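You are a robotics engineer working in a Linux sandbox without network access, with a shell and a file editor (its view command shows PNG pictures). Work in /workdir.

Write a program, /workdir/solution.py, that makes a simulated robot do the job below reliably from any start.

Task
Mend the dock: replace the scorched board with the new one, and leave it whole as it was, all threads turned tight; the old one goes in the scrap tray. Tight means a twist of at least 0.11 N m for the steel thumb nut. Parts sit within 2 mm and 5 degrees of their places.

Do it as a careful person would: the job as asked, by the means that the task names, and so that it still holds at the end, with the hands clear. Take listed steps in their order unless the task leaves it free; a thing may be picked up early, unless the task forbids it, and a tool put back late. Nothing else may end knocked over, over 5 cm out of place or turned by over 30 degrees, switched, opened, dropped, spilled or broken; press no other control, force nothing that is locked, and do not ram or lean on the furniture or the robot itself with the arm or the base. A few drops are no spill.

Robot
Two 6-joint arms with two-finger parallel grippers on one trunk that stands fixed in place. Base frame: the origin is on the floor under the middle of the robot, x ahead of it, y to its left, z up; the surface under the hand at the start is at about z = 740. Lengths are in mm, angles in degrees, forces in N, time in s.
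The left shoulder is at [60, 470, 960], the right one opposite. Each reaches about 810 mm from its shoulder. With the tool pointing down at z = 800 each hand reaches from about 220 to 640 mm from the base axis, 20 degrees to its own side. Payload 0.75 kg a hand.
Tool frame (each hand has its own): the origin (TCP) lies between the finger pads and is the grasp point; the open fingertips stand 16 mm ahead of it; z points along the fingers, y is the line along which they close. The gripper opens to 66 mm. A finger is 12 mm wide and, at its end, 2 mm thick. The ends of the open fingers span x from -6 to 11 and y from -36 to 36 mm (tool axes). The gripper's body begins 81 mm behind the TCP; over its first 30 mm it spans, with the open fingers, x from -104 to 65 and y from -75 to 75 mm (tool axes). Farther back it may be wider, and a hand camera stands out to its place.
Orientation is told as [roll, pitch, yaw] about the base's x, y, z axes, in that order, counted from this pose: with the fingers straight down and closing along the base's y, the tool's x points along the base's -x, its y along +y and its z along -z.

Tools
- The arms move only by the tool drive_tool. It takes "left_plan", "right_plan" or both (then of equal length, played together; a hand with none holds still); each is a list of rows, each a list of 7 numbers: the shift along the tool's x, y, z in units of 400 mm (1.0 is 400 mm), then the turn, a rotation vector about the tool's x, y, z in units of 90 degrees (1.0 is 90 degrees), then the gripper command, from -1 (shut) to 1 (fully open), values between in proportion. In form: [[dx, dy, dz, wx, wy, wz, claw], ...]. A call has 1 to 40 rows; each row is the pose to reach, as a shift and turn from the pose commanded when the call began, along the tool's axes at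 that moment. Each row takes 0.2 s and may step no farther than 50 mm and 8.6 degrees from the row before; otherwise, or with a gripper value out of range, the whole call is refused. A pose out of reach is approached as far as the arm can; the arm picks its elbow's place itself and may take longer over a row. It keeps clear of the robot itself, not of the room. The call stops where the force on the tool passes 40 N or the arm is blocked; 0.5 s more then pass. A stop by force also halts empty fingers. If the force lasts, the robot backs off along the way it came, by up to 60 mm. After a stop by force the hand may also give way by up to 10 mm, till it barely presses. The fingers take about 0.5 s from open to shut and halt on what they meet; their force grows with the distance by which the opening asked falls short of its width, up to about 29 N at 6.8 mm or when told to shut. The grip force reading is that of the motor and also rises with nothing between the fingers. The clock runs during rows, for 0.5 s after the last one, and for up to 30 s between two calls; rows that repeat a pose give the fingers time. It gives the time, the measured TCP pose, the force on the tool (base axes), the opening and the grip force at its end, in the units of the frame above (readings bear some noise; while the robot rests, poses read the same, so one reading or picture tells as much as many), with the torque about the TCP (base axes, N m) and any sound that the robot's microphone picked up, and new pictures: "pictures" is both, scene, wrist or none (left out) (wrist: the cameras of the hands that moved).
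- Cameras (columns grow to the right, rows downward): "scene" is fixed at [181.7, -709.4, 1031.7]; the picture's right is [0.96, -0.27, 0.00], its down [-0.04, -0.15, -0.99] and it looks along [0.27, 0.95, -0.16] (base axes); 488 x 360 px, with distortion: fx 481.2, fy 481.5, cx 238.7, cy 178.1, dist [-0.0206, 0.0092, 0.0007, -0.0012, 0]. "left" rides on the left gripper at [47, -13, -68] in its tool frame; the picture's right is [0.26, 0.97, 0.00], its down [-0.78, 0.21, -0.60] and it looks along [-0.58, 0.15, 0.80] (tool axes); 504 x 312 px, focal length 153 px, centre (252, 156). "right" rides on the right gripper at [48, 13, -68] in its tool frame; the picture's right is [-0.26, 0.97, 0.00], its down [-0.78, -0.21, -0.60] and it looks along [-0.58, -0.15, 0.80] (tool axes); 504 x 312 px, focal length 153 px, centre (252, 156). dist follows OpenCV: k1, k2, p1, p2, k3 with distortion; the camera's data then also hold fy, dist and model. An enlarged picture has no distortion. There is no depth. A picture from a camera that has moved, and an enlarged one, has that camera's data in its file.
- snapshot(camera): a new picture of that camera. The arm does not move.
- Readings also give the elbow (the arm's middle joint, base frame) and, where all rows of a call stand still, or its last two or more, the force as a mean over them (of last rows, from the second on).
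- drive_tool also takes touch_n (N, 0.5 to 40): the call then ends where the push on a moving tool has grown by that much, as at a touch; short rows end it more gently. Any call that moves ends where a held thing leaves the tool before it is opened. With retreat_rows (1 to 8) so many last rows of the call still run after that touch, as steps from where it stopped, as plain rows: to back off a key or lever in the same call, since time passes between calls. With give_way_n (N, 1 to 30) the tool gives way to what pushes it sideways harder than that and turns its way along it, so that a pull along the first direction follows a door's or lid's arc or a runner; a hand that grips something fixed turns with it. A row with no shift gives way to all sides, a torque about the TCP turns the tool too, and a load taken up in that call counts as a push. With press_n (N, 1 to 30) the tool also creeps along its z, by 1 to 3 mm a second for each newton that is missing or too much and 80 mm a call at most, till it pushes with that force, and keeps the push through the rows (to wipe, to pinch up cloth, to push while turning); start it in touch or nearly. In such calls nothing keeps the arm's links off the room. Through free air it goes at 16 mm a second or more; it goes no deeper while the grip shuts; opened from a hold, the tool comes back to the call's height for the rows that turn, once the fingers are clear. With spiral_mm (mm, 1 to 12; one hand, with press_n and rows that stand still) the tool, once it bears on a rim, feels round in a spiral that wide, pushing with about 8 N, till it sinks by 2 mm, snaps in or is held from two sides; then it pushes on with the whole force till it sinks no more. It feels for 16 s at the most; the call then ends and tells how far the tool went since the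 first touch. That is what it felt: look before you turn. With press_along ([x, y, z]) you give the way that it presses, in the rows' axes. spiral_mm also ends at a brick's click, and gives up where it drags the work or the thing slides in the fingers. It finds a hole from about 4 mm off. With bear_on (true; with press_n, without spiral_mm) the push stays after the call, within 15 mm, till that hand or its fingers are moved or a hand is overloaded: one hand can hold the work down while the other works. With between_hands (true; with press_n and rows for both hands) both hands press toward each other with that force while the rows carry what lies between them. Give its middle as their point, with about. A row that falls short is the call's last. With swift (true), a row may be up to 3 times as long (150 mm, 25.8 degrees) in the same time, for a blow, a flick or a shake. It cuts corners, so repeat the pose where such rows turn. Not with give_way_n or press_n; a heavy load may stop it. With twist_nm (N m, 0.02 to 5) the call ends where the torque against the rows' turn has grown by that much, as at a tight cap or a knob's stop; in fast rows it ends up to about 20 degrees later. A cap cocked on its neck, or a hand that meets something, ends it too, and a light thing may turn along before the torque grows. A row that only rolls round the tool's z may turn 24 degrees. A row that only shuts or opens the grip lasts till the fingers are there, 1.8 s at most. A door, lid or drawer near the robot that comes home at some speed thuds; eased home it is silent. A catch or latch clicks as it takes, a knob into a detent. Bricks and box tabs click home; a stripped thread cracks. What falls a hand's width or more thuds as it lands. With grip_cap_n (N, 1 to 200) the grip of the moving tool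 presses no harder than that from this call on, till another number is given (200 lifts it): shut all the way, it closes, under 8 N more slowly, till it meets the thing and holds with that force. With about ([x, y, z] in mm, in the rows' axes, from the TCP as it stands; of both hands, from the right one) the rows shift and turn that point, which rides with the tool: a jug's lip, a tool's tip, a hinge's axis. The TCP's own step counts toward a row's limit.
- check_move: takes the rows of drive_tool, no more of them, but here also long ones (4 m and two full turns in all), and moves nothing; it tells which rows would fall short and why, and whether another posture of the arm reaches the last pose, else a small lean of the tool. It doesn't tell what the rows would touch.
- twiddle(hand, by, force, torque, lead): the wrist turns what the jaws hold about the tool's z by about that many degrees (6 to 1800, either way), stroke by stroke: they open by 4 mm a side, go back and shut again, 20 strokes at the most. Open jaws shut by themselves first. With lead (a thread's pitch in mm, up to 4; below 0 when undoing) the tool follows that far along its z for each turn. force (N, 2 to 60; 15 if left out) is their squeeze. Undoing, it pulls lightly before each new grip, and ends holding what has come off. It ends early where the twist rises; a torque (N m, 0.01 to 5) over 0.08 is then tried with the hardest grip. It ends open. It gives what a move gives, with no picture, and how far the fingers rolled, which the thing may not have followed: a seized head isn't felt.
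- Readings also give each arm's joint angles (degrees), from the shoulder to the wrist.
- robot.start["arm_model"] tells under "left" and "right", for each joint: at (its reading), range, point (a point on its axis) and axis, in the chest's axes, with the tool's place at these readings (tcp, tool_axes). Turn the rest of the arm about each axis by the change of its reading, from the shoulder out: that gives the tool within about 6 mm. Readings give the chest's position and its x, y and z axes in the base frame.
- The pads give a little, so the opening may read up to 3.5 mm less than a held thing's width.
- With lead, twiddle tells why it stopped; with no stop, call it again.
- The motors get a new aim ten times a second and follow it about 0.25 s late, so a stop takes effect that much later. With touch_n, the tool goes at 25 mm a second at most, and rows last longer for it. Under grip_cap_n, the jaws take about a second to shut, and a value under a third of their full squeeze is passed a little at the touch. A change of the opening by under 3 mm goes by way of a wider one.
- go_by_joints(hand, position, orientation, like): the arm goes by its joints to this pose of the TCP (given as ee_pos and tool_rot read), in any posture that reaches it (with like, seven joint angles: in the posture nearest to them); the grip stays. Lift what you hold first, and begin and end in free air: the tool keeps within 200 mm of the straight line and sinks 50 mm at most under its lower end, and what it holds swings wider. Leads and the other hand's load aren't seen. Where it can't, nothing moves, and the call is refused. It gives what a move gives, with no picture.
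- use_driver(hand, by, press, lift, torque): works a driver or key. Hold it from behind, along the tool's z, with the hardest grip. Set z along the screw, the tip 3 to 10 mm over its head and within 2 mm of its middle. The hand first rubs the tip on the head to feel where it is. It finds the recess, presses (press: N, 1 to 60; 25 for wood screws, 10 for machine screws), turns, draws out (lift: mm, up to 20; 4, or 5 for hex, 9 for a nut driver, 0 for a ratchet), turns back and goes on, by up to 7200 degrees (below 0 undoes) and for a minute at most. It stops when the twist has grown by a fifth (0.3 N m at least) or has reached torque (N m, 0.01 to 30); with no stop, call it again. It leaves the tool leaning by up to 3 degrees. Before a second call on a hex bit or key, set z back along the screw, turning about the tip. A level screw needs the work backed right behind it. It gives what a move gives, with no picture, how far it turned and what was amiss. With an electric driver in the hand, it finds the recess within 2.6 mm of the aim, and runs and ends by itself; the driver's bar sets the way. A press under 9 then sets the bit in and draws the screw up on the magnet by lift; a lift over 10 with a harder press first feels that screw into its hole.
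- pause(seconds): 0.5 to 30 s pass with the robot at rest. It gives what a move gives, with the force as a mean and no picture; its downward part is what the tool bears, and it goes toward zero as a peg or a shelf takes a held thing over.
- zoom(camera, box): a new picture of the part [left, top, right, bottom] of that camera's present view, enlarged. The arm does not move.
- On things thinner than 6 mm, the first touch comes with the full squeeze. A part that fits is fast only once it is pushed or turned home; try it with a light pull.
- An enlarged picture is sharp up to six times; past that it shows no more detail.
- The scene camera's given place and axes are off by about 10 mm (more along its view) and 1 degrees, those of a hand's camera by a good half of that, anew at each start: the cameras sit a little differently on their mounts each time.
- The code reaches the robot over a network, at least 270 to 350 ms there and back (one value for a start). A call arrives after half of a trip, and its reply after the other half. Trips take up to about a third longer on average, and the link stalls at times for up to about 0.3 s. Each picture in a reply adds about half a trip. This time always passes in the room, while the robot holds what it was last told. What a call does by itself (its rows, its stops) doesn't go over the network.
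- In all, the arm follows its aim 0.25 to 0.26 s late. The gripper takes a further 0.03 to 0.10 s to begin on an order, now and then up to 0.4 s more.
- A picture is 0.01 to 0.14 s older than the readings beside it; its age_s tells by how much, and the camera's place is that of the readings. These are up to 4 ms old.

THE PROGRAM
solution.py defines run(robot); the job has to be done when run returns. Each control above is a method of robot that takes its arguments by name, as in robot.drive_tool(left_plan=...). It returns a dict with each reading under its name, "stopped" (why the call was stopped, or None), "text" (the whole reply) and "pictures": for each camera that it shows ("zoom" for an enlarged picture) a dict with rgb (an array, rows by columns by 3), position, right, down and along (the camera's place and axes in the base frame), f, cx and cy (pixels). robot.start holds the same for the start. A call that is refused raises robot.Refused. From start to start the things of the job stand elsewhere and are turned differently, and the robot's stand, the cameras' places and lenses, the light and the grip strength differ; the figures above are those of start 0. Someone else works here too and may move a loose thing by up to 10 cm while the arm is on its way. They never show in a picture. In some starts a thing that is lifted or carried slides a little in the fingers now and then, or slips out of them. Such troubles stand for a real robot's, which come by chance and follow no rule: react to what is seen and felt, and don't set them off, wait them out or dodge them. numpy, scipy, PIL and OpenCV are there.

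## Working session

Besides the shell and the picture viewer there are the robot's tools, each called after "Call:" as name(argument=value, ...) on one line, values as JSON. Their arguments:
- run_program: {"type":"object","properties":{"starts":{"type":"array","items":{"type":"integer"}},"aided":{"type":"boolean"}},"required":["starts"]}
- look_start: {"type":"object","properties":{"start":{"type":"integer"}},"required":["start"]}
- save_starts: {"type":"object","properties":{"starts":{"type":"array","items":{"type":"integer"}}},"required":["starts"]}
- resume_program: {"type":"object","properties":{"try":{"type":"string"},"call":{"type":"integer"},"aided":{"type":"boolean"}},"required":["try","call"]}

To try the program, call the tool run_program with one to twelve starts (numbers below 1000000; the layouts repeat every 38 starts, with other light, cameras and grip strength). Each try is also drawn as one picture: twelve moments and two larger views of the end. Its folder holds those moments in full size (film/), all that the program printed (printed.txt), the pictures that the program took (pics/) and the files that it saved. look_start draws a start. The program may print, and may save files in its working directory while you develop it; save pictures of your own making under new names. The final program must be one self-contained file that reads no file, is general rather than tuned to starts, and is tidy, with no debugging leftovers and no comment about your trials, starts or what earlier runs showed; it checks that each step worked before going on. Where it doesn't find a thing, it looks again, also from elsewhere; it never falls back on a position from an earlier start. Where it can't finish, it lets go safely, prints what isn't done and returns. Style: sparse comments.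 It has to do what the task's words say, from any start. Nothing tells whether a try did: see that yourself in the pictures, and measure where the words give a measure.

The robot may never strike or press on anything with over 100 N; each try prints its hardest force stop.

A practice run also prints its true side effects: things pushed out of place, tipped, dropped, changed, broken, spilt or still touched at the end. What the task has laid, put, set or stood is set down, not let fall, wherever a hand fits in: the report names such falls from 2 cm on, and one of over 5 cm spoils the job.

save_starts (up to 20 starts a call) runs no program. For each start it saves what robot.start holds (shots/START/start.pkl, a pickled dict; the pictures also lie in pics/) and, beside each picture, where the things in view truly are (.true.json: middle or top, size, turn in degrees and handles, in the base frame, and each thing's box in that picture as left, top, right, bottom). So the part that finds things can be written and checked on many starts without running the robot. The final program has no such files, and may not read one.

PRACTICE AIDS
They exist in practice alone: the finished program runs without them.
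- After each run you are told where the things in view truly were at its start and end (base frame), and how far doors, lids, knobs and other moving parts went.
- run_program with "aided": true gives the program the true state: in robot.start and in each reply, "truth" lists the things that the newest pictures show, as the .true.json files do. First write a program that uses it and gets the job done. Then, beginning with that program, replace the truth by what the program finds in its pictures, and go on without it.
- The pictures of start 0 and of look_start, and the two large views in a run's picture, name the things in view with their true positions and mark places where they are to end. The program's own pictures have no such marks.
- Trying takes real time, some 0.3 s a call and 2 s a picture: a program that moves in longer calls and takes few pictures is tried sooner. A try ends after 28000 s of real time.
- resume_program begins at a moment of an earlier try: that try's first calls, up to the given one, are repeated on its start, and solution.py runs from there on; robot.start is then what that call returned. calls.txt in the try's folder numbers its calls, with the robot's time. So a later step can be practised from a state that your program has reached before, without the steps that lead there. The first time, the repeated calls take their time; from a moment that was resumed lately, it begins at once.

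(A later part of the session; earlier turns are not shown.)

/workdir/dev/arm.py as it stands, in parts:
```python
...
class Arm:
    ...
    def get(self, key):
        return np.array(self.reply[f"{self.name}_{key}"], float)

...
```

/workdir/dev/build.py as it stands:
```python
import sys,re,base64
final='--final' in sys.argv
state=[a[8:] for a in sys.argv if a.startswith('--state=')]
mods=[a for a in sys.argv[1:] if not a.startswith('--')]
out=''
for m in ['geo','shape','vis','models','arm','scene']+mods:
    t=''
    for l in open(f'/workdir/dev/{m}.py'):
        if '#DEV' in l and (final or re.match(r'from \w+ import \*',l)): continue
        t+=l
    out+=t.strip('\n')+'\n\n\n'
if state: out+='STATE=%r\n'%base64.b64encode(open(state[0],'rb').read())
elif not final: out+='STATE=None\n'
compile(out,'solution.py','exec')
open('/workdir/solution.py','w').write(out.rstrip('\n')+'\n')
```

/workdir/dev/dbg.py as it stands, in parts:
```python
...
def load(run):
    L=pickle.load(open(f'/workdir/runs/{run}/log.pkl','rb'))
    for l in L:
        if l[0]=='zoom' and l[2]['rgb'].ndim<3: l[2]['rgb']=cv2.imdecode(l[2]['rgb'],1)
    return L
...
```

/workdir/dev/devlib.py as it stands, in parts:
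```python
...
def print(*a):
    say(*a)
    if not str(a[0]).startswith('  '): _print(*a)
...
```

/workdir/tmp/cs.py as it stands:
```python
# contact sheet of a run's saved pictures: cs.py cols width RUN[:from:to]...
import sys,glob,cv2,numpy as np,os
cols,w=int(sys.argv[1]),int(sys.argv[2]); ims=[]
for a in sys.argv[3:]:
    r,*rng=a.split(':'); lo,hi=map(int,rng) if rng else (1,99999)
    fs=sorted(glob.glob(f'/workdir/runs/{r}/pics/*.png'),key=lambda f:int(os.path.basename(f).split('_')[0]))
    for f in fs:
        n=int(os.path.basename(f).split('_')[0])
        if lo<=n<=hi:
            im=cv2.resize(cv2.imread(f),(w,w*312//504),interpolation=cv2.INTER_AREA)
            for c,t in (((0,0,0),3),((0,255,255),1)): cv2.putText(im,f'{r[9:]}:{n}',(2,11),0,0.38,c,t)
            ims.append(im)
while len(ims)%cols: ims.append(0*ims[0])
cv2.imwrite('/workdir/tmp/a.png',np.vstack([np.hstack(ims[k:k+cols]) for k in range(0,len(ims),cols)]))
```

```bash
cd /workdir; cp tmp/final_v2.py solution.py; cmp solution.py runs/067_start1016/solution.py && echo identical; cat runs/06[3-7]_*/printed.txt | sed 's/row [0-9]*/row N/' | sort | uniq -c | sort -rn | cut -c1-170 | head -30; ls runs | awk -F_ '{print $1}' | uniq -c | tail -14 | tr '\n' ' '
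```

```text
identical
     67 A thumb nut is down and has borne 0.21 N m.
     53 A thumb nut is down and has borne 0.13 N m.
     24 The dock is mended.
      6 Trying again: the left arm fell short (stopped in row N (left hand): the held thing left the tool; the commanded pose is now the measured one).
      5 Trying again: the new board was not where it had been.
      3 Trying again: the thumb nut was not where it had been.
      3 Trying again: the right arm fell short (stopped in row N (right hand): the held thing left the tool; the commanded pose is now the measured one).
      2 Trying again: the cover does not sit in the fingers.
      1 Trying again: the fingers met something beside the thumb nut.
      1 Trying again: the fingers met something beside the new board.
      1 Trying again: the cover was not where it had been.
      1 056      12 057       1 058       1 059       8 060       1 061       1 062      12 063      12 064      12 065      12 066      12 067       1 068       1 069 
```

Call:
run_program(starts=[1026,1027,1028,1029,1030,1031,1032,1033,1034,1035,1036,1037])

```text
start 1026: the program ran to its end; ended at 1211 s after 775 calls; force stops 0; side effects: none; picture: runs/070_start1026/film.png
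truly, at the start (base frame, mm): new board middle [465.0, -90.0, 748.0], turned -156.0 degrees; dock cover middle [380.0, 45.0, 768.0], turned -90.0 degrees; steel thumb nut middle [380.0, 100.0, 784.0], turned -90.0 degrees; steel thumb nut middle [380.0, -5.0, 784.0], turned -90.0 degrees; scrap tray top [405.0, 204.0, 744.0], turned 13.0 degrees; scrap tray middle [405.0, 204.0, 750.0], turned 13.0 degrees; dock base middle [380.0, 45.0, 766.0], turned -90.0 degrees; dock leaflet middle [655.0, -64.0, 873.0], turned -95.0 degrees
truly, at the end (base frame, mm): new board middle [380.0, 45.0, 765.0], turned -90.0 degrees; dock cover middle [379.0, 44.0, 768.0], turned -91.0 degrees; steel thumb nut middle [381.0, 100.0, 784.0], turned -78.0 degrees; steel thumb nut middle [379.0, -5.0, 784.0], turned -55.0 degrees; scorched board middle [406.0, 204.0, 752.0], turned 13.0 degrees; scrap tray top [405.0, 204.0, 744.0], turned 13.0 degrees; middle frame middle [490.0, -480.0, 751.0], turned -92.0 degrees; scrap tray middle [405.0, 204.0, 750.0], turned 13.0 degrees; screen unit middle [620.0, -490.0, 746.0], turned -88.0 degrees; dock base middle [380.0, 45.0, 766.0], turned -91.0 degrees; back shell middle [495.0, -700.0, 763.0], turned -90.0 degrees
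A thumb nut is down and has borne 0.21 N m.
Trying again: the thumb nut was not where it had been.
A thumb nut is down and has borne 0.13 N m.
The dock is mended.

start 1027: the program ran to its end; ended at 1258 s after 791 calls; force stops 0; side effects: none; picture: runs/070_start1027/film.png
truly, at the start (base frame, mm): new board middle [372.0, 216.0, 748.0], turned 71.0 degrees; dock cover middle [480.0, 95.0, 768.0], turned -90.0 degrees; steel thumb nut middle [480.0, 150.0, 784.0], turned -90.0 degrees; steel thumb nut middle [480.0, 45.0, 784.0], turned -90.0 degrees; scrap tray top [596.0, 243.0, 744.0], turned -88.0 degrees; dock base middle [480.0, 95.0, 766.0], turned -90.0 degrees; scrap tray middle [596.0, 243.0, 750.0], turned -88.0 degrees
truly, at the end (base frame, mm): new board middle [480.0, 95.0, 765.0], turned -90.0 degrees; dock cover middle [479.0, 95.0, 768.0], turned -90.0 degrees; steel thumb nut middle [481.0, 150.0, 784.0], turned -63.0 degrees; steel thumb nut middle [480.0, 45.0, 784.0], turned -31.0 degrees; scorched board middle [598.0, 242.0, 752.0], turned 92.0 degrees; scrap tray top [597.0, 243.0, 744.0], turned -88.0 degrees; middle frame middle [590.0, -430.0, 751.0], turned -92.0 degrees; scrap tray middle [597.0, 243.0, 750.0], turned -88.0 degrees; dock base middle [480.0, 95.0, 766.0], turned -90.0 degrees
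Trying again: the left arm fell short (stopped in row 1 (left hand): the held thing left the tool; the commanded pose is now the measured one).
Trying again: the cover was not where it had been.
A thumb nut is down and has borne 0.13 N m.
A thumb nut is down and has borne 0.13 N m.
The dock is mended.

start 1028: the program ran to its end; ended at 1290 s after 806 calls; force stops 0; side effects: none; picture: runs/070_start1028/film.png
truly, at the start (base frame, mm): new board middle [284.0, -54.0, 748.0], turned -167.0 degrees; dock cover middle [430.0, 45.0, 768.0], turned -90.0 degrees; steel thumb nut middle [430.0, 100.0, 784.0], turned -90.0 degrees; steel thumb nut middle [430.0, -5.0, 784.0], turned -90.0 degrees; scrap tray top [546.0, 79.0, 744.0], turned -99.0 degrees; dock base middle [430.0, 45.0, 766.0], turned -90.0 degrees; scrap tray middle [546.0, 79.0, 750.0], turned -99.0 degrees
truly, at the end (base frame, mm): dock cover middle [430.0, 44.0, 768.0], turned -90.0 degrees; steel thumb nut middle [431.0, 100.0, 784.0], turned -77.0 degrees; steel thumb nut middle [429.0, -5.0, 784.0], turned -71.0 degrees; scorched board middle [546.0, 80.0, 752.0], turned -100.0 degrees; middle frame middle [540.0, -480.0, 751.0], turned -92.0 degrees; dock base middle [430.0, 45.0, 766.0], turned -91.0 degrees
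A thumb nut is down and has borne 0.13 N m.
A thumb nut is down and has borne 0.13 N m.
The dock is mended.

start 1029: the program ran to its end; ended at 1406 s after 896 calls; force stops 0; side effects: none; picture: runs/070_start1029/film.png
truly, at the start (base frame, mm): new board middle [263.0, 157.0, 748.0], turned 141.0 degrees; dock cover middle [380.0, 145.0, 768.0], turned -90.0 degrees; steel thumb nut middle [380.0, 200.0, 784.0], turned -90.0 degrees; steel thumb nut middle [380.0, 95.0, 784.0], turned -90.0 degrees; scrap tray top [495.0, 260.0, 744.0], turned -103.0 degrees; dock base middle [380.0, 145.0, 766.0], turned -90.0 degrees; scrap tray middle [495.0, 260.0, 750.0], turned -103.0 degrees; dock leaflet middle [689.0, 88.0, 873.0], turned -98.0 degrees
truly, at the end (base frame, mm): new board middle [380.0, 145.0, 765.0], turned -91.0 degrees; dock cover middle [379.0, 145.0, 768.0], turned -91.0 degrees; steel thumb nut middle [380.0, 200.0, 784.0], turned -67.0 degrees; steel thumb nut middle [379.0, 95.0, 784.0], turned -83.0 degrees; scorched board middle [493.0, 260.0, 752.0], turned -103.0 degrees; scrap tray top [495.0, 259.0, 744.0], turned -103.0 degrees; middle frame middle [490.0, -380.0, 751.0], turned -92.0 degrees; scrap tray middle [495.0, 259.0, 750.0], turned -103.0 degrees; dock base middle [380.0, 145.0, 766.0], turned -91.0 degrees; back shell middle [495.0, -600.0, 763.0], turned -90.0 degrees; screen unit middle [620.0, -390.0, 746.0], turned -88.0 degrees
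A thumb nut is down and has borne 0.13 N m.
A thumb nut is down and has borne 0.13 N m.
The dock is mended.

start 1030: the program ran to its end; ended at 1196 s after 775 calls; force stops 0; side effects: none; picture: runs/070_start1030/film.png
truly, at the start (base frame, mm): new board middle [394.0, -52.0, 748.0], turned 132.0 degrees; dock cover middle [430.0, 95.0, 768.0], turned -90.0 degrees; steel thumb nut middle [430.0, 150.0, 784.0], turned -90.0 degrees; steel thumb nut middle [430.0, 45.0, 784.0], turned -90.0 degrees; scrap tray top [563.0, 113.0, 744.0], turned -104.0 degrees; dock base middle [430.0, 95.0, 766.0], turned -90.0 degrees; scrap tray middle [563.0, 113.0, 750.0], turned -104.0 degrees
truly, at the end (base frame, mm): new board middle [430.0, 95.0, 765.0], turned -91.0 degrees; dock cover middle [429.0, 95.0, 768.0], turned -91.0 degrees; steel thumb nut middle [430.0, 150.0, 784.0], turned -65.0 degrees; steel thumb nut middle [430.0, 45.0, 784.0], turned -75.0 degrees; scorched board middle [563.0, 113.0, 752.0], turned -94.0 degrees; scrap tray top [563.0, 113.0, 744.0], turned -104.0 degrees; middle frame middle [540.0, -430.0, 751.0], turned -92.0 degrees; dock base middle [430.0, 95.0, 766.0], turned -91.0 degrees; back shell middle [545.0, -650.0, 763.0], turned -90.0 degrees
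Trying again: the new board was not where it had been.
A thumb nut is down and has borne 0.13 N m.
A thumb nut is down and has borne 0.13 N m.
The dock is mended.

start 1031: the program ran to its end; ended at 1260 s after 801 calls; force stops 0; side effects: none; picture: runs/070_start1031/film.png
truly, at the start (base frame, mm): new board middle [377.0, -83.0, 748.0], turned 175.0 degrees; dock cover middle [480.0, 95.0, 768.0], turned -90.0 degrees; steel thumb nut middle [480.0, 150.0, 784.0], turned -90.0 degrees; steel thumb nut middle [480.0, 45.0, 784.0], turned -90.0 degrees; scrap tray top [364.0, 91.0, 744.0], turned 27.0 degrees; scrap tray middle [364.0, 91.0, 750.0], turned 27.0 degrees; dock base middle [480.0, 95.0, 766.0], turned -90.0 degrees; dock leaflet middle [682.0, 42.0, 873.0], turned -105.0 degrees
truly, at the end (base frame, mm): new board middle [480.0, 95.0, 765.0], turned -90.0 degrees; dock cover middle [479.0, 95.0, 768.0], turned -90.0 degrees; steel thumb nut middle [481.0, 150.0, 784.0], turned -65.0 degrees; steel thumb nut middle [480.0, 45.0, 784.0], turned -76.0 degrees; scorched board middle [364.0, 92.0, 752.0], turned 27.0 degrees; scrap tray top [364.0, 91.0, 744.0], turned 27.0 degrees; middle frame middle [590.0, -430.0, 751.0], turned -92.0 degrees; scrap tray middle [364.0, 91.0, 750.0], turned 27.0 degrees; dock base middle [480.0, 95.0, 766.0], turned -90.0 degrees
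A thumb nut is down and has borne 0.21 N m.
A thumb nut is down and has borne 0.13 N m.
The dock is mended.

start 1032: the program ran to its end; ended at 1245 s after 826 calls; force stops 0; side effects: none; picture: runs/070_start1032/film.png
truly, at the start (base frame, mm): new board middle [472.0, -143.0, 748.0], turned 161.0 degrees; dock cover middle [430.0, 45.0, 768.0], turned -90.0 degrees; steel thumb nut middle [430.0, 100.0, 784.0], turned -90.0 degrees; steel thumb nut middle [430.0, -5.0, 784.0], turned -90.0 degrees; scrap tray top [563.0, 112.0, 744.0], turned -87.0 degrees; dock base middle [430.0, 45.0, 766.0], turned -90.0 degrees; scrap tray middle [563.0, 112.0, 750.0], turned -87.0 degrees
truly, at the end (base frame, mm): new board middle [430.0, 45.0, 765.0], turned -91.0 degrees; dock cover middle [429.0, 44.0, 768.0], turned -91.0 degrees; steel thumb nut middle [431.0, 100.0, 784.0], turned -71.0 degrees; steel thumb nut middle [430.0, -5.0, 784.0], turned -71.0 degrees; scorched board middle [563.0, 114.0, 752.0], turned -87.0 degrees; scrap tray top [563.0, 112.0, 744.0], turned -87.0 degrees; middle frame middle [540.0, -480.0, 751.0], turned -92.0 degrees; dock base middle [430.0, 45.0, 766.0], turned -91.0 degrees
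A thumb nut is down and has borne 0.21 N m.
A thumb nut is down and has borne 0.21 N m.
The dock is mended.

start 1033: the program ran to its end; ended at 1256 s after 774 calls; force stops 0; side effects: none; picture: runs/070_start1033/film.png
truly, at the start (base frame, mm): new board middle [270.0, 201.0, 748.0], turned 179.0 degrees; dock cover middle [380.0, 145.0, 768.0], turned -90.0 degrees; steel thumb nut middle [380.0, 200.0, 784.0], turned -90.0 degrees; steel thumb nut middle [380.0, 95.0, 784.0], turned -90.0 degrees; scrap tray top [504.0, 95.0, 744.0], turned -94.0 degrees; dock base middle [380.0, 145.0, 766.0], turned -90.0 degrees; scrap tray middle [504.0, 95.0, 750.0], turned -94.0 degrees
truly, at the end (base frame, mm): new board middle [380.0, 145.0, 765.0], turned -91.0 degrees; dock cover middle [380.0, 145.0, 768.0], turned -91.0 degrees; steel thumb nut middle [380.0, 200.0, 784.0], turned -66.0 degrees; steel thumb nut middle [379.0, 95.0, 784.0], turned -74.0 degrees; scorched board middle [505.0, 94.0, 752.0], turned -95.0 degrees; scrap tray top [504.0, 95.0, 744.0], turned -94.0 degrees; middle frame middle [490.0, -380.0, 751.0], turned -92.0 degrees; dock base middle [380.0, 145.0, 766.0], turned -91.0 degrees; back shell middle [495.0, -600.0, 763.0], turned -90.0 degrees; screen unit middle [620.0, -390.0, 746.0], turned -88.0 degrees; scrap tray middle [504.0, 95.0, 750.0], turned -94.0 degrees
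A thumb nut is down and has borne 0.13 N m.
A thumb nut is down and has borne 0.13 N m.
The dock is mended.

start 1034: the program ran to its end; ended at 1272 s after 795 calls; force stops 0; side effects: none; picture: runs/070_start1034/film.png
truly, at the start (base frame, mm): new board middle [326.0, -202.0, 748.0], turned 126.0 degrees; dock cover middle [480.0, -55.0, 768.0], turned -90.0 degrees; steel thumb nut middle [480.0, 0.0, 784.0], turned -90.0 degrees; steel thumb nut middle [480.0, -105.0, 784.0], turned -90.0 degrees; scrap tray top [348.0, 66.0, 744.0], turned -174.0 degrees; scrap tray middle [348.0, 66.0, 750.0], turned -174.0 degrees; dock base middle [480.0, -55.0, 766.0], turned -90.0 degrees; dock leaflet middle [698.0, -159.0, 873.0], turned -108.0 degrees
truly, at the end (base frame, mm): new board middle [480.0, -55.0, 765.0], turned -91.0 degrees; dock cover middle [479.0, -55.0, 768.0], turned -91.0 degrees; steel thumb nut middle [481.0, 0.0, 784.0], turned -71.0 degrees; steel thumb nut middle [479.0, -105.0, 784.0], turned -74.0 degrees; scrap tray top [348.0, 66.0, 744.0], turned -174.0 degrees; scrap tray middle [348.0, 66.0, 750.0], turned -174.0 degrees; middle frame middle [590.0, -580.0, 751.0], turned -92.0 degrees
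Trying again: the right arm fell short (stopped in row 11 (right hand): the held thing left the tool; the commanded pose is now the measured one).
A thumb nut is down and has borne 0.13 N m.
A thumb nut is down and has borne 0.13 N m.
The dock is mended.

start 1035: the program ran to its end; ended at 1267 s after 783 calls; force stops 0; side effects: none; picture: runs/070_start1035/film.png
truly, at the start (base frame, mm): new board middle [320.0, 12.0, 748.0], turned 143.0 degrees; dock cover middle [480.0, -55.0, 768.0], turned -90.0 degrees; steel thumb nut middle [480.0, -105.0, 784.0], turned -90.0 degrees; scrap tray top [609.0, 37.0, 744.0], turned -77.0 degrees; dock base middle [480.0, -55.0, 766.0], turned -90.0 degrees; scrap tray middle [609.0, 37.0, 750.0], turned -77.0 degrees
truly, at the end (base frame, mm): new board middle [480.0, -55.0, 765.0], turned -90.0 degrees; dock cover middle [479.0, -54.0, 768.0], turned -91.0 degrees; steel thumb nut middle [479.0, -105.0, 784.0], turned -77.0 degrees; scorched board middle [609.0, 36.0, 752.0], turned -66.0 degrees; scrap tray top [610.0, 37.0, 744.0], turned -77.0 degrees; middle frame middle [590.0, -580.0, 751.0], turned -92.0 degrees
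Trying again: the cover was not where it had been.
A thumb nut is down and has borne 0.21 N m.
A thumb nut is down and has borne 0.21 N m.
The dock is mended.

start 1036: the program ran to its end; ended at 1152 s after 741 calls; force stops 0; side effects: none; picture: runs/070_start1036/film.png
truly, at the start (base frame, mm): new board middle [310.0, -87.0, 748.0], turned -117.0 degrees; dock cover middle [380.0, 95.0, 768.0], turned -90.0 degrees; steel thumb nut middle [380.0, 150.0, 784.0], turned -90.0 degrees; steel thumb nut middle [380.0, 45.0, 784.0], turned -90.0 degrees; scrap tray top [513.0, 102.0, 744.0], turned -84.0 degrees; dock base middle [380.0, 95.0, 766.0], turned -90.0 degrees; scrap tray middle [513.0, 102.0, 750.0], turned -84.0 degrees; dock leaflet middle [740.0, 38.0, 873.0], turned -102.0 degrees
truly, at the end (base frame, mm): new board middle [380.0, 96.0, 765.0], turned -91.0 degrees; dock cover middle [379.0, 94.0, 768.0], turned -91.0 degrees; steel thumb nut middle [381.0, 150.0, 784.0], turned -75.0 degrees; steel thumb nut middle [379.0, 45.0, 784.0], turned -84.0 degrees; scorched board middle [514.0, 101.0, 752.0], turned -84.0 degrees; scrap tray top [513.0, 102.0, 744.0], turned -84.0 degrees; middle frame middle [490.0, -430.0, 751.0], turned -92.0 degrees; dock base middle [380.0, 95.0, 766.0], turned -91.0 degrees; back shell middle [495.0, -650.0, 763.0], turned -90.0 degrees; screen unit middle [620.0, -440.0, 746.0], turned -88.0 degrees; scrap tray middle [513.0, 102.0, 750.0], turned -84.0 degrees
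Trying again: the left arm fell short (stopped in row 8 (left hand): the held thing left the tool; the commanded pose is now the measured one).
A thumb nut is down and has borne 0.21 N m.
A thumb nut is down and has borne 0.21 N m.
The dock is mended.

start 1037: the program ran to its end; ended at 1198 s after 760 calls; force stops 0; side effects: none; picture: runs/070_start1037/film.png
truly, at the start (base frame, mm): new board middle [278.0, -44.0, 748.0], turned 141.0 degrees; dock cover middle [430.0, -55.0, 768.0], turned -90.0 degrees; steel thumb nut middle [430.0, 0.0, 784.0], turned -90.0 degrees; steel thumb nut middle [430.0, -105.0, 784.0], turned -90.0 degrees; scrap tray top [528.0, 39.0, 744.0], turned -79.0 degrees; dock base middle [430.0, -55.0, 766.0], turned -90.0 degrees; scrap tray middle [528.0, 39.0, 750.0], turned -79.0 degrees
truly, at the end (base frame, mm): new board middle [430.0, -55.0, 765.0], turned -91.0 degrees; dock cover middle [429.0, -55.0, 768.0], turned -91.0 degrees; steel thumb nut middle [431.0, 0.0, 784.0], turned -65.0 degrees; steel thumb nut middle [430.0, -105.0, 784.0], turned -71.0 degrees; scorched board middle [528.0, 39.0, 752.0], turned -79.0 degrees; scrap tray top [528.0, 39.0, 744.0], turned -79.0 degrees; middle frame middle [540.0, -580.0, 751.0], turned -92.0 degrees; dock base middle [430.0, -55.0, 766.0], turned -91.0 degrees
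Trying again: the cover was not where it had been.
A thumb nut is down and has borne 0.21 N m.
A thumb nut is down and has borne 0.13 N m.
The dock is mended.
```

```bash
cd /workdir; cat > tmp/wide.py <<'EOF'
# wide pictures after the survey mark where the program searched for something
import sys,glob,json,os
for r in sys.argv[1:]:
    out=[]
    for f in sorted(glob.glob(f'/workdir/runs/{r}/pics/*zoom.json')):
        n=int(os.path.basename(f).split('_')[0]); d=json.load(open(f))
        if n>45 and d.get('f',d.get('fx',999))<215: out.append(n)
    print(r,out,'last',n)
EOF
python3 tmp/wide.py 070_start1027 070_start1034 070_start1036 070_start1035 070_start1028; python3 tmp/cs.py 14 112 070_start1028:470:530 070_start1034:410:470 070_start1035:620:790
```

```text
070_start1027 [50, 56, 416, 475, 504, 506] last 849
070_start1034 [51, 54, 506] last 854
070_start1036 [53, 56, 365, 388, 393, 506, 510, 513, 524] last 798
070_start1035 [51, 55, 411, 412, 495, 498, 500, 502, 504, 506] last 842
070_start1028 [47, 56, 60] last 864
```

View /workdir/tmp/a.png

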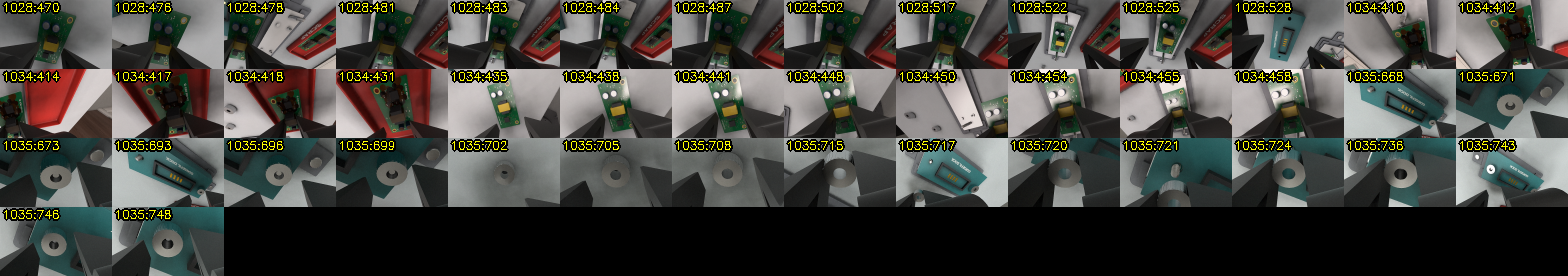

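```bash
cd /workdir; python3 tmp/cs.py 5 312 070_start1028:525:525 070_start1034:431:431 070_start1035:699:699 070_start1035:835:842 070_start1027:410:418 070_start1027:504:506 070_start1034:495:508 070_start1036:365:365 070_start1036:388:394 070_start1036:500:513
```

```text
(no output)
```

View /workdir/tmp/a.png

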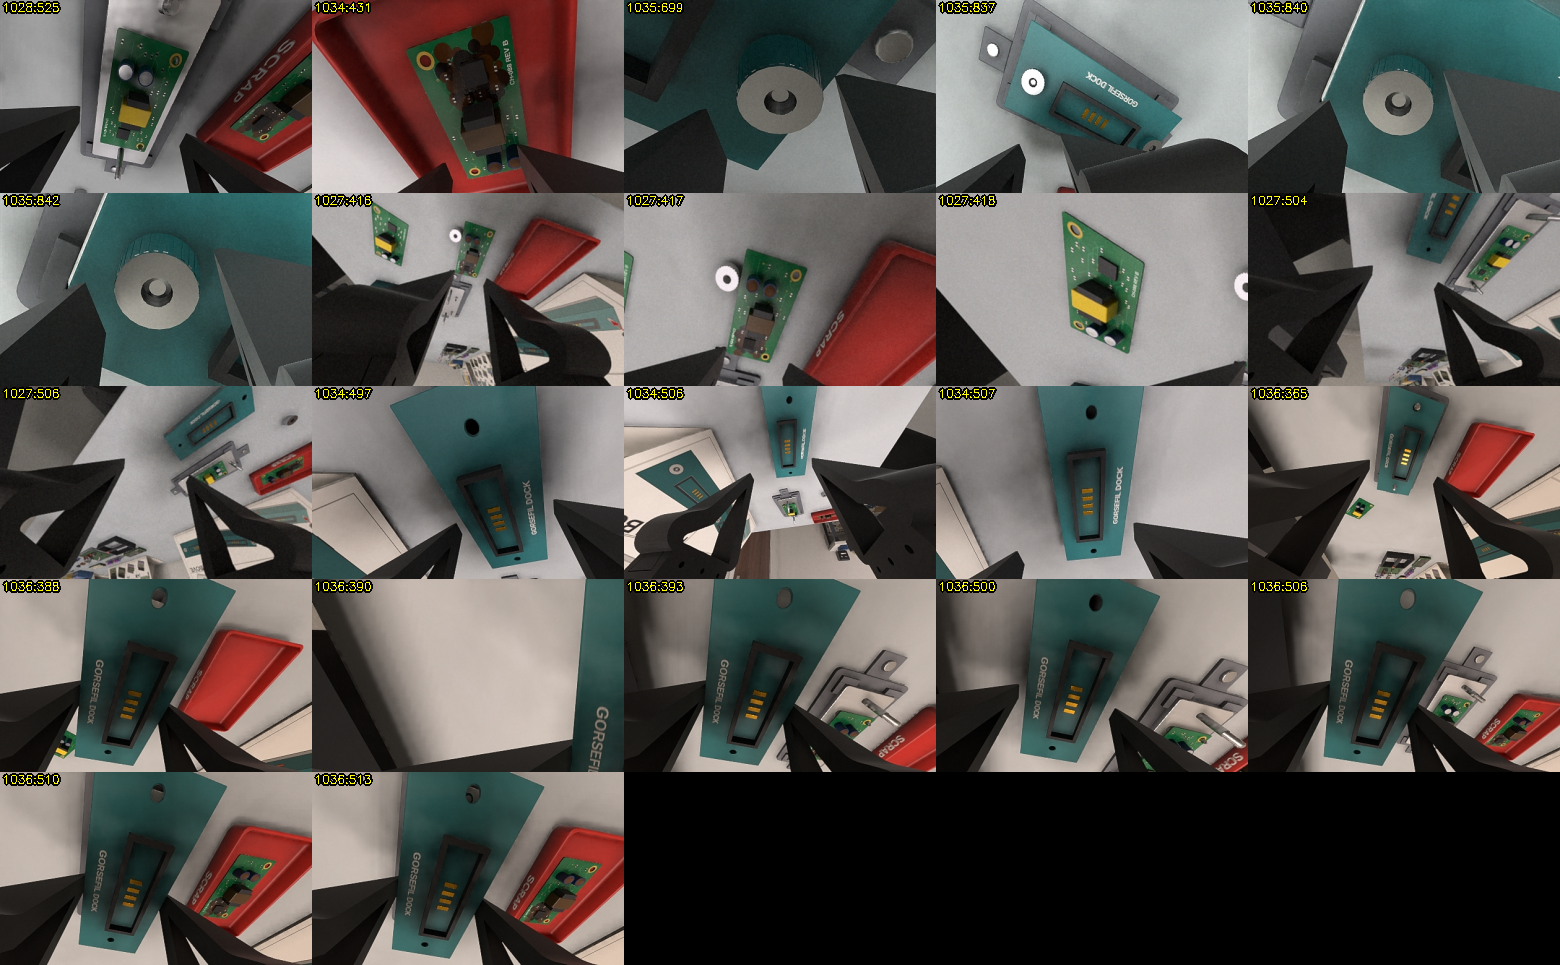

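```bash
cd /workdir/dev; python3 build.py devlib job proof; tail -1 ../runs/070_start1027/calls.txt
```

```text
791 1257.4 s drive_tool
```

Call:
resume_program(try="070_start1027", call=791, aided=true)

```text
start 1027: the program ran to its end; ended at 1418 s after 120 calls; force stops 0; side effects: none; picture: runs/071_start1027/film.png
truly, at the start (base frame, mm): new board middle [372.0, 216.0, 748.0], turned 71.0 degrees; dock cover middle [480.0, 95.0, 768.0], turned -90.0 degrees; steel thumb nut middle [480.0, 150.0, 784.0], turned -90.0 degrees; steel thumb nut middle [480.0, 45.0, 784.0], turned -90.0 degrees; scrap tray top [596.0, 243.0, 744.0], turned -88.0 degrees; dock base middle [480.0, 95.0, 766.0], turned -90.0 degrees; scrap tray middle [596.0, 243.0, 750.0], turned -88.0 degrees
truly, at the end (base frame, mm): dock cover middle [479.0, 96.0, 768.0], turned -90.0 degrees; steel thumb nut middle [480.0, 150.0, 784.0], turned -63.0 degrees; steel thumb nut middle [480.0, 45.0, 784.0], turned -31.0 degrees; scorched board middle [598.0, 242.0, 752.0], turned 92.0 degrees; scrap tray top [597.0, 243.0, 744.0], turned -88.0 degrees; middle frame middle [590.0, -430.0, 751.0], turned -92.0 degrees; scrap tray middle [597.0, 243.0, 750.0], turned -88.0 degrees; dock base middle [480.0, 95.0, 766.0], turned -90.0 degrees
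height -0.3560538675714042
before None 0.0 ['[481.0, 150.0, 784.0] -63.0', '[480.0, 45.0, 784.0] -31.0']
-45 0.11 True stopped in row 11 (left hand): the torque grew by the amount asked; the commanded pose is now the measured one -0.03 ['[480.0, 150.0, 784.0] -63.0', '[480.0, 45.0, 784.0] -30.0']
-45 0.11 True stopped in row 12 (left hand): the torque grew by the amount asked; the commanded pose is now the measured one -0.04 ['[480.0, 150.0, 784.0] -64.0', '[480.0, 45.0, 784.0] -30.0']
45 0.06 True stopped in row 9 (left hand): the torque grew by the amount asked; the commanded pose is now the measured one 0.12 ['[480.0, 150.0, 784.0] -63.0', '[480.0, 45.0, 784.0] -30.0']
45 0.11 True stopped in row 9 (left hand): the torque grew by the amount asked; the commanded pose is now the measured one 0.05 ['[480.0, 150.0, 784.0] -62.0', '[480.0, 45.0, 784.0] -30.0']
height 0.10518743994487068
before None -0.03 ['[480.0, 150.0, 784.0] -62.0', '[480.0, 45.0, 784.0] -30.0']
-45 0.11 True stopped in row 14 (left hand): the torque grew by the amount asked; the commanded pose is now the measured one -0.04 ['[481.0, 150.0, 784.0] -63.0', '[479.0, 45.0, 784.0] -31.0']
-45 0.11 True stopped in row 15 (left hand): the torque grew by the amount asked; the commanded pose is now the measured one 0.0 ['[481.0, 150.0, 784.0] -63.0', '[480.0, 45.0, 784.0] -32.0']
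45 0.06 True stopped in row 6 (left hand): the torque grew by the amount asked; the commanded pose is now the measured one 0.04 ['[481.0, 150.0, 784.0] -63.0', '[480.0, 45.0, 784.0] -31.0']
45 0.11 True stopped in row 7 (left hand): the torque grew by the amount asked; the commanded pose is now the measured one -0.01 ['[480.0, 150.0, 784.0] -63.0', '[480.0, 45.0, 784.0] -31.0']
```

```bash
cd /workdir; cp tmp/final_v2.py solution.py; cmp solution.py runs/070_start1027/solution.py && echo "identical to the version tried"; grep -nE "truth|open\(|pickle|DEV|LOG" solution.py | head
```

```text
identical to the version tried
```

Call:
run_program(starts=[1038,1039])

```text
start 1038: the program ran to its end; ended at 1227 s after 796 calls; force stops 0; side effects: none; picture: runs/072_start1038/film.png
truly, at the start (base frame, mm): new board middle [262.0, 31.0, 748.0], turned 17.0 degrees; dock cover middle [430.0, 95.0, 768.0], turned -90.0 degrees; steel thumb nut middle [430.0, 150.0, 784.0], turned -90.0 degrees; steel thumb nut middle [430.0, 45.0, 784.0], turned -90.0 degrees; scrap tray top [548.0, 214.0, 744.0], turned -82.0 degrees; dock base middle [430.0, 95.0, 766.0], turned -90.0 degrees; scrap tray middle [548.0, 214.0, 750.0], turned -82.0 degrees
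truly, at the end (base frame, mm): new board middle [430.0, 96.0, 765.0], turned -91.0 degrees; dock cover middle [430.0, 95.0, 768.0], turned -90.0 degrees; steel thumb nut middle [431.0, 150.0, 784.0], turned -90.0 degrees; steel thumb nut middle [430.0, 45.0, 784.0], turned -81.0 degrees; scorched board middle [549.0, 213.0, 752.0], turned -82.0 degrees; scrap tray top [548.0, 214.0, 744.0], turned -82.0 degrees; middle frame middle [540.0, -430.0, 751.0], turned -92.0 degrees; scrap tray middle [548.0, 214.0, 750.0], turned -82.0 degrees; dock base middle [430.0, 95.0, 766.0], turned -90.0 degrees; back shell middle [545.0, -650.0, 763.0], turned -90.0 degrees
A thumb nut is down and has borne 0.21 N m.
A thumb nut is down and has borne 0.21 N m.
The dock is mended.

start 1039: the program ran to its end; ended at 1192 s after 753 calls; force stops 0; side effects: none; picture: runs/072_start1039/film.png
truly, at the start (base frame, mm): new board middle [307.0, 154.0, 748.0], turned 118.0 degrees; dock cover middle [430.0, 145.0, 768.0], turned -90.0 degrees; steel thumb nut middle [430.0, 200.0, 784.0], turned -90.0 degrees; steel thumb nut middle [430.0, 95.0, 784.0], turned -90.0 degrees; scrap tray top [541.0, 278.0, 744.0], turned -68.0 degrees; dock base middle [430.0, 145.0, 766.0], turned -90.0 degrees; scrap tray middle [541.0, 278.0, 750.0], turned -68.0 degrees
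truly, at the end (base frame, mm): dock cover middle [430.0, 146.0, 768.0], turned -91.0 degrees; steel thumb nut middle [430.0, 200.0, 784.0], turned -62.0 degrees; steel thumb nut middle [429.0, 95.0, 784.0], turned -70.0 degrees; scorched board middle [542.0, 278.0, 752.0], turned -69.0 degrees; scrap tray top [541.0, 278.0, 744.0], turned -68.0 degrees; middle frame middle [540.0, -380.0, 751.0], turned -92.0 degrees; scrap tray middle [541.0, 278.0, 750.0], turned -68.0 degrees; dock base middle [430.0, 145.0, 766.0], turned -91.0 degrees; back shell middle [545.0, -600.0, 763.0], turned -90.0 degrees
A thumb nut is down and has borne 0.13 N m.
A thumb nut is down and has borne 0.13 N m.
The dock is mended.
```

```bash
cd /workdir; grep -lE "left the tool|does not sit|slid off" runs/06[57]_*/printed.txt runs/07[02]_*/printed.txt; echo; grep -l "was not where" runs/06[57]_*/printed.txt runs/07[02]_*/printed.txt | wc -l; cmp solution.py tmp/final_v2.py && echo final; python3 tmp/cs.py 5 312 070_start1039:455:495
```

```text
runs/065_start1005/printed.txt
runs/065_start1007/printed.txt
runs/067_start1022/printed.txt
runs/070_start1027/printed.txt
runs/070_start1034/printed.txt
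runs/070_start1036/printed.txt

10
finalTraceback (most recent call last):
  File "/workdir/tmp/cs.py", line 14, in <module>
    cv2.imwrite('/workdir/tmp/a.png',np.vstack([np.hstack(ims[k:k+cols]) for k in range(0,len(ims),cols)]))
                                     ~~~~~~~~~^^^^^^^^^^^^^^^^^^^^^^^^^^^^^^^^^^^^^^^^^^^^^^^^^^^^^^^^^^^^
    return _nx.concatenate(arrs, 0, dtype=dtype, casting=casting)
           ~~~~~~~~~~~~~~~^^^^^^^^^^^^^^^^^^^^^^^^^^^^^^^^^^^^^^^
ValueError: need at least one array to concatenate
```

View /workdir/tmp/a.png

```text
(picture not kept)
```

```bash
cd /workdir; python3 tmp/cs.py 4 390 072_start1039:455:495
```

```text
(no output)
```

View /workdir/tmp/a.png

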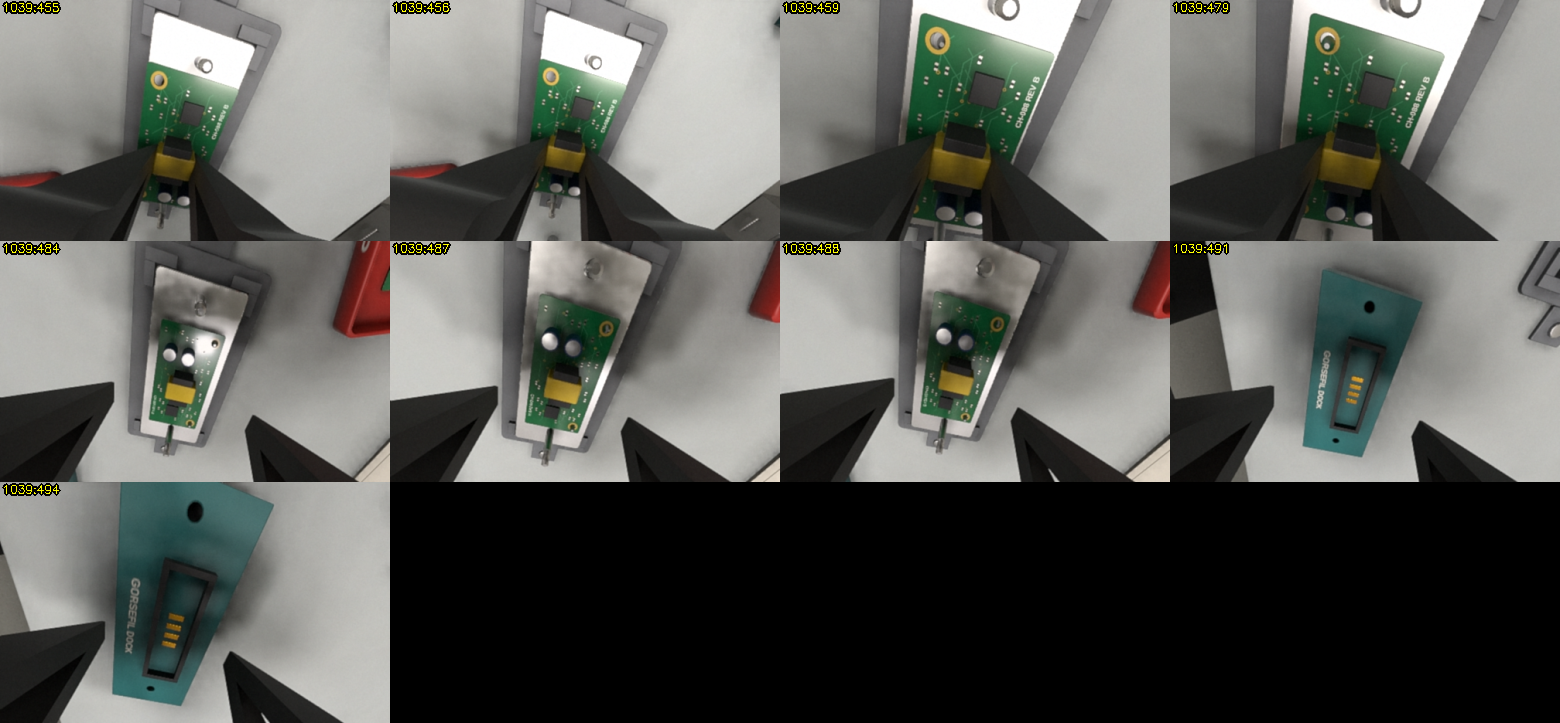

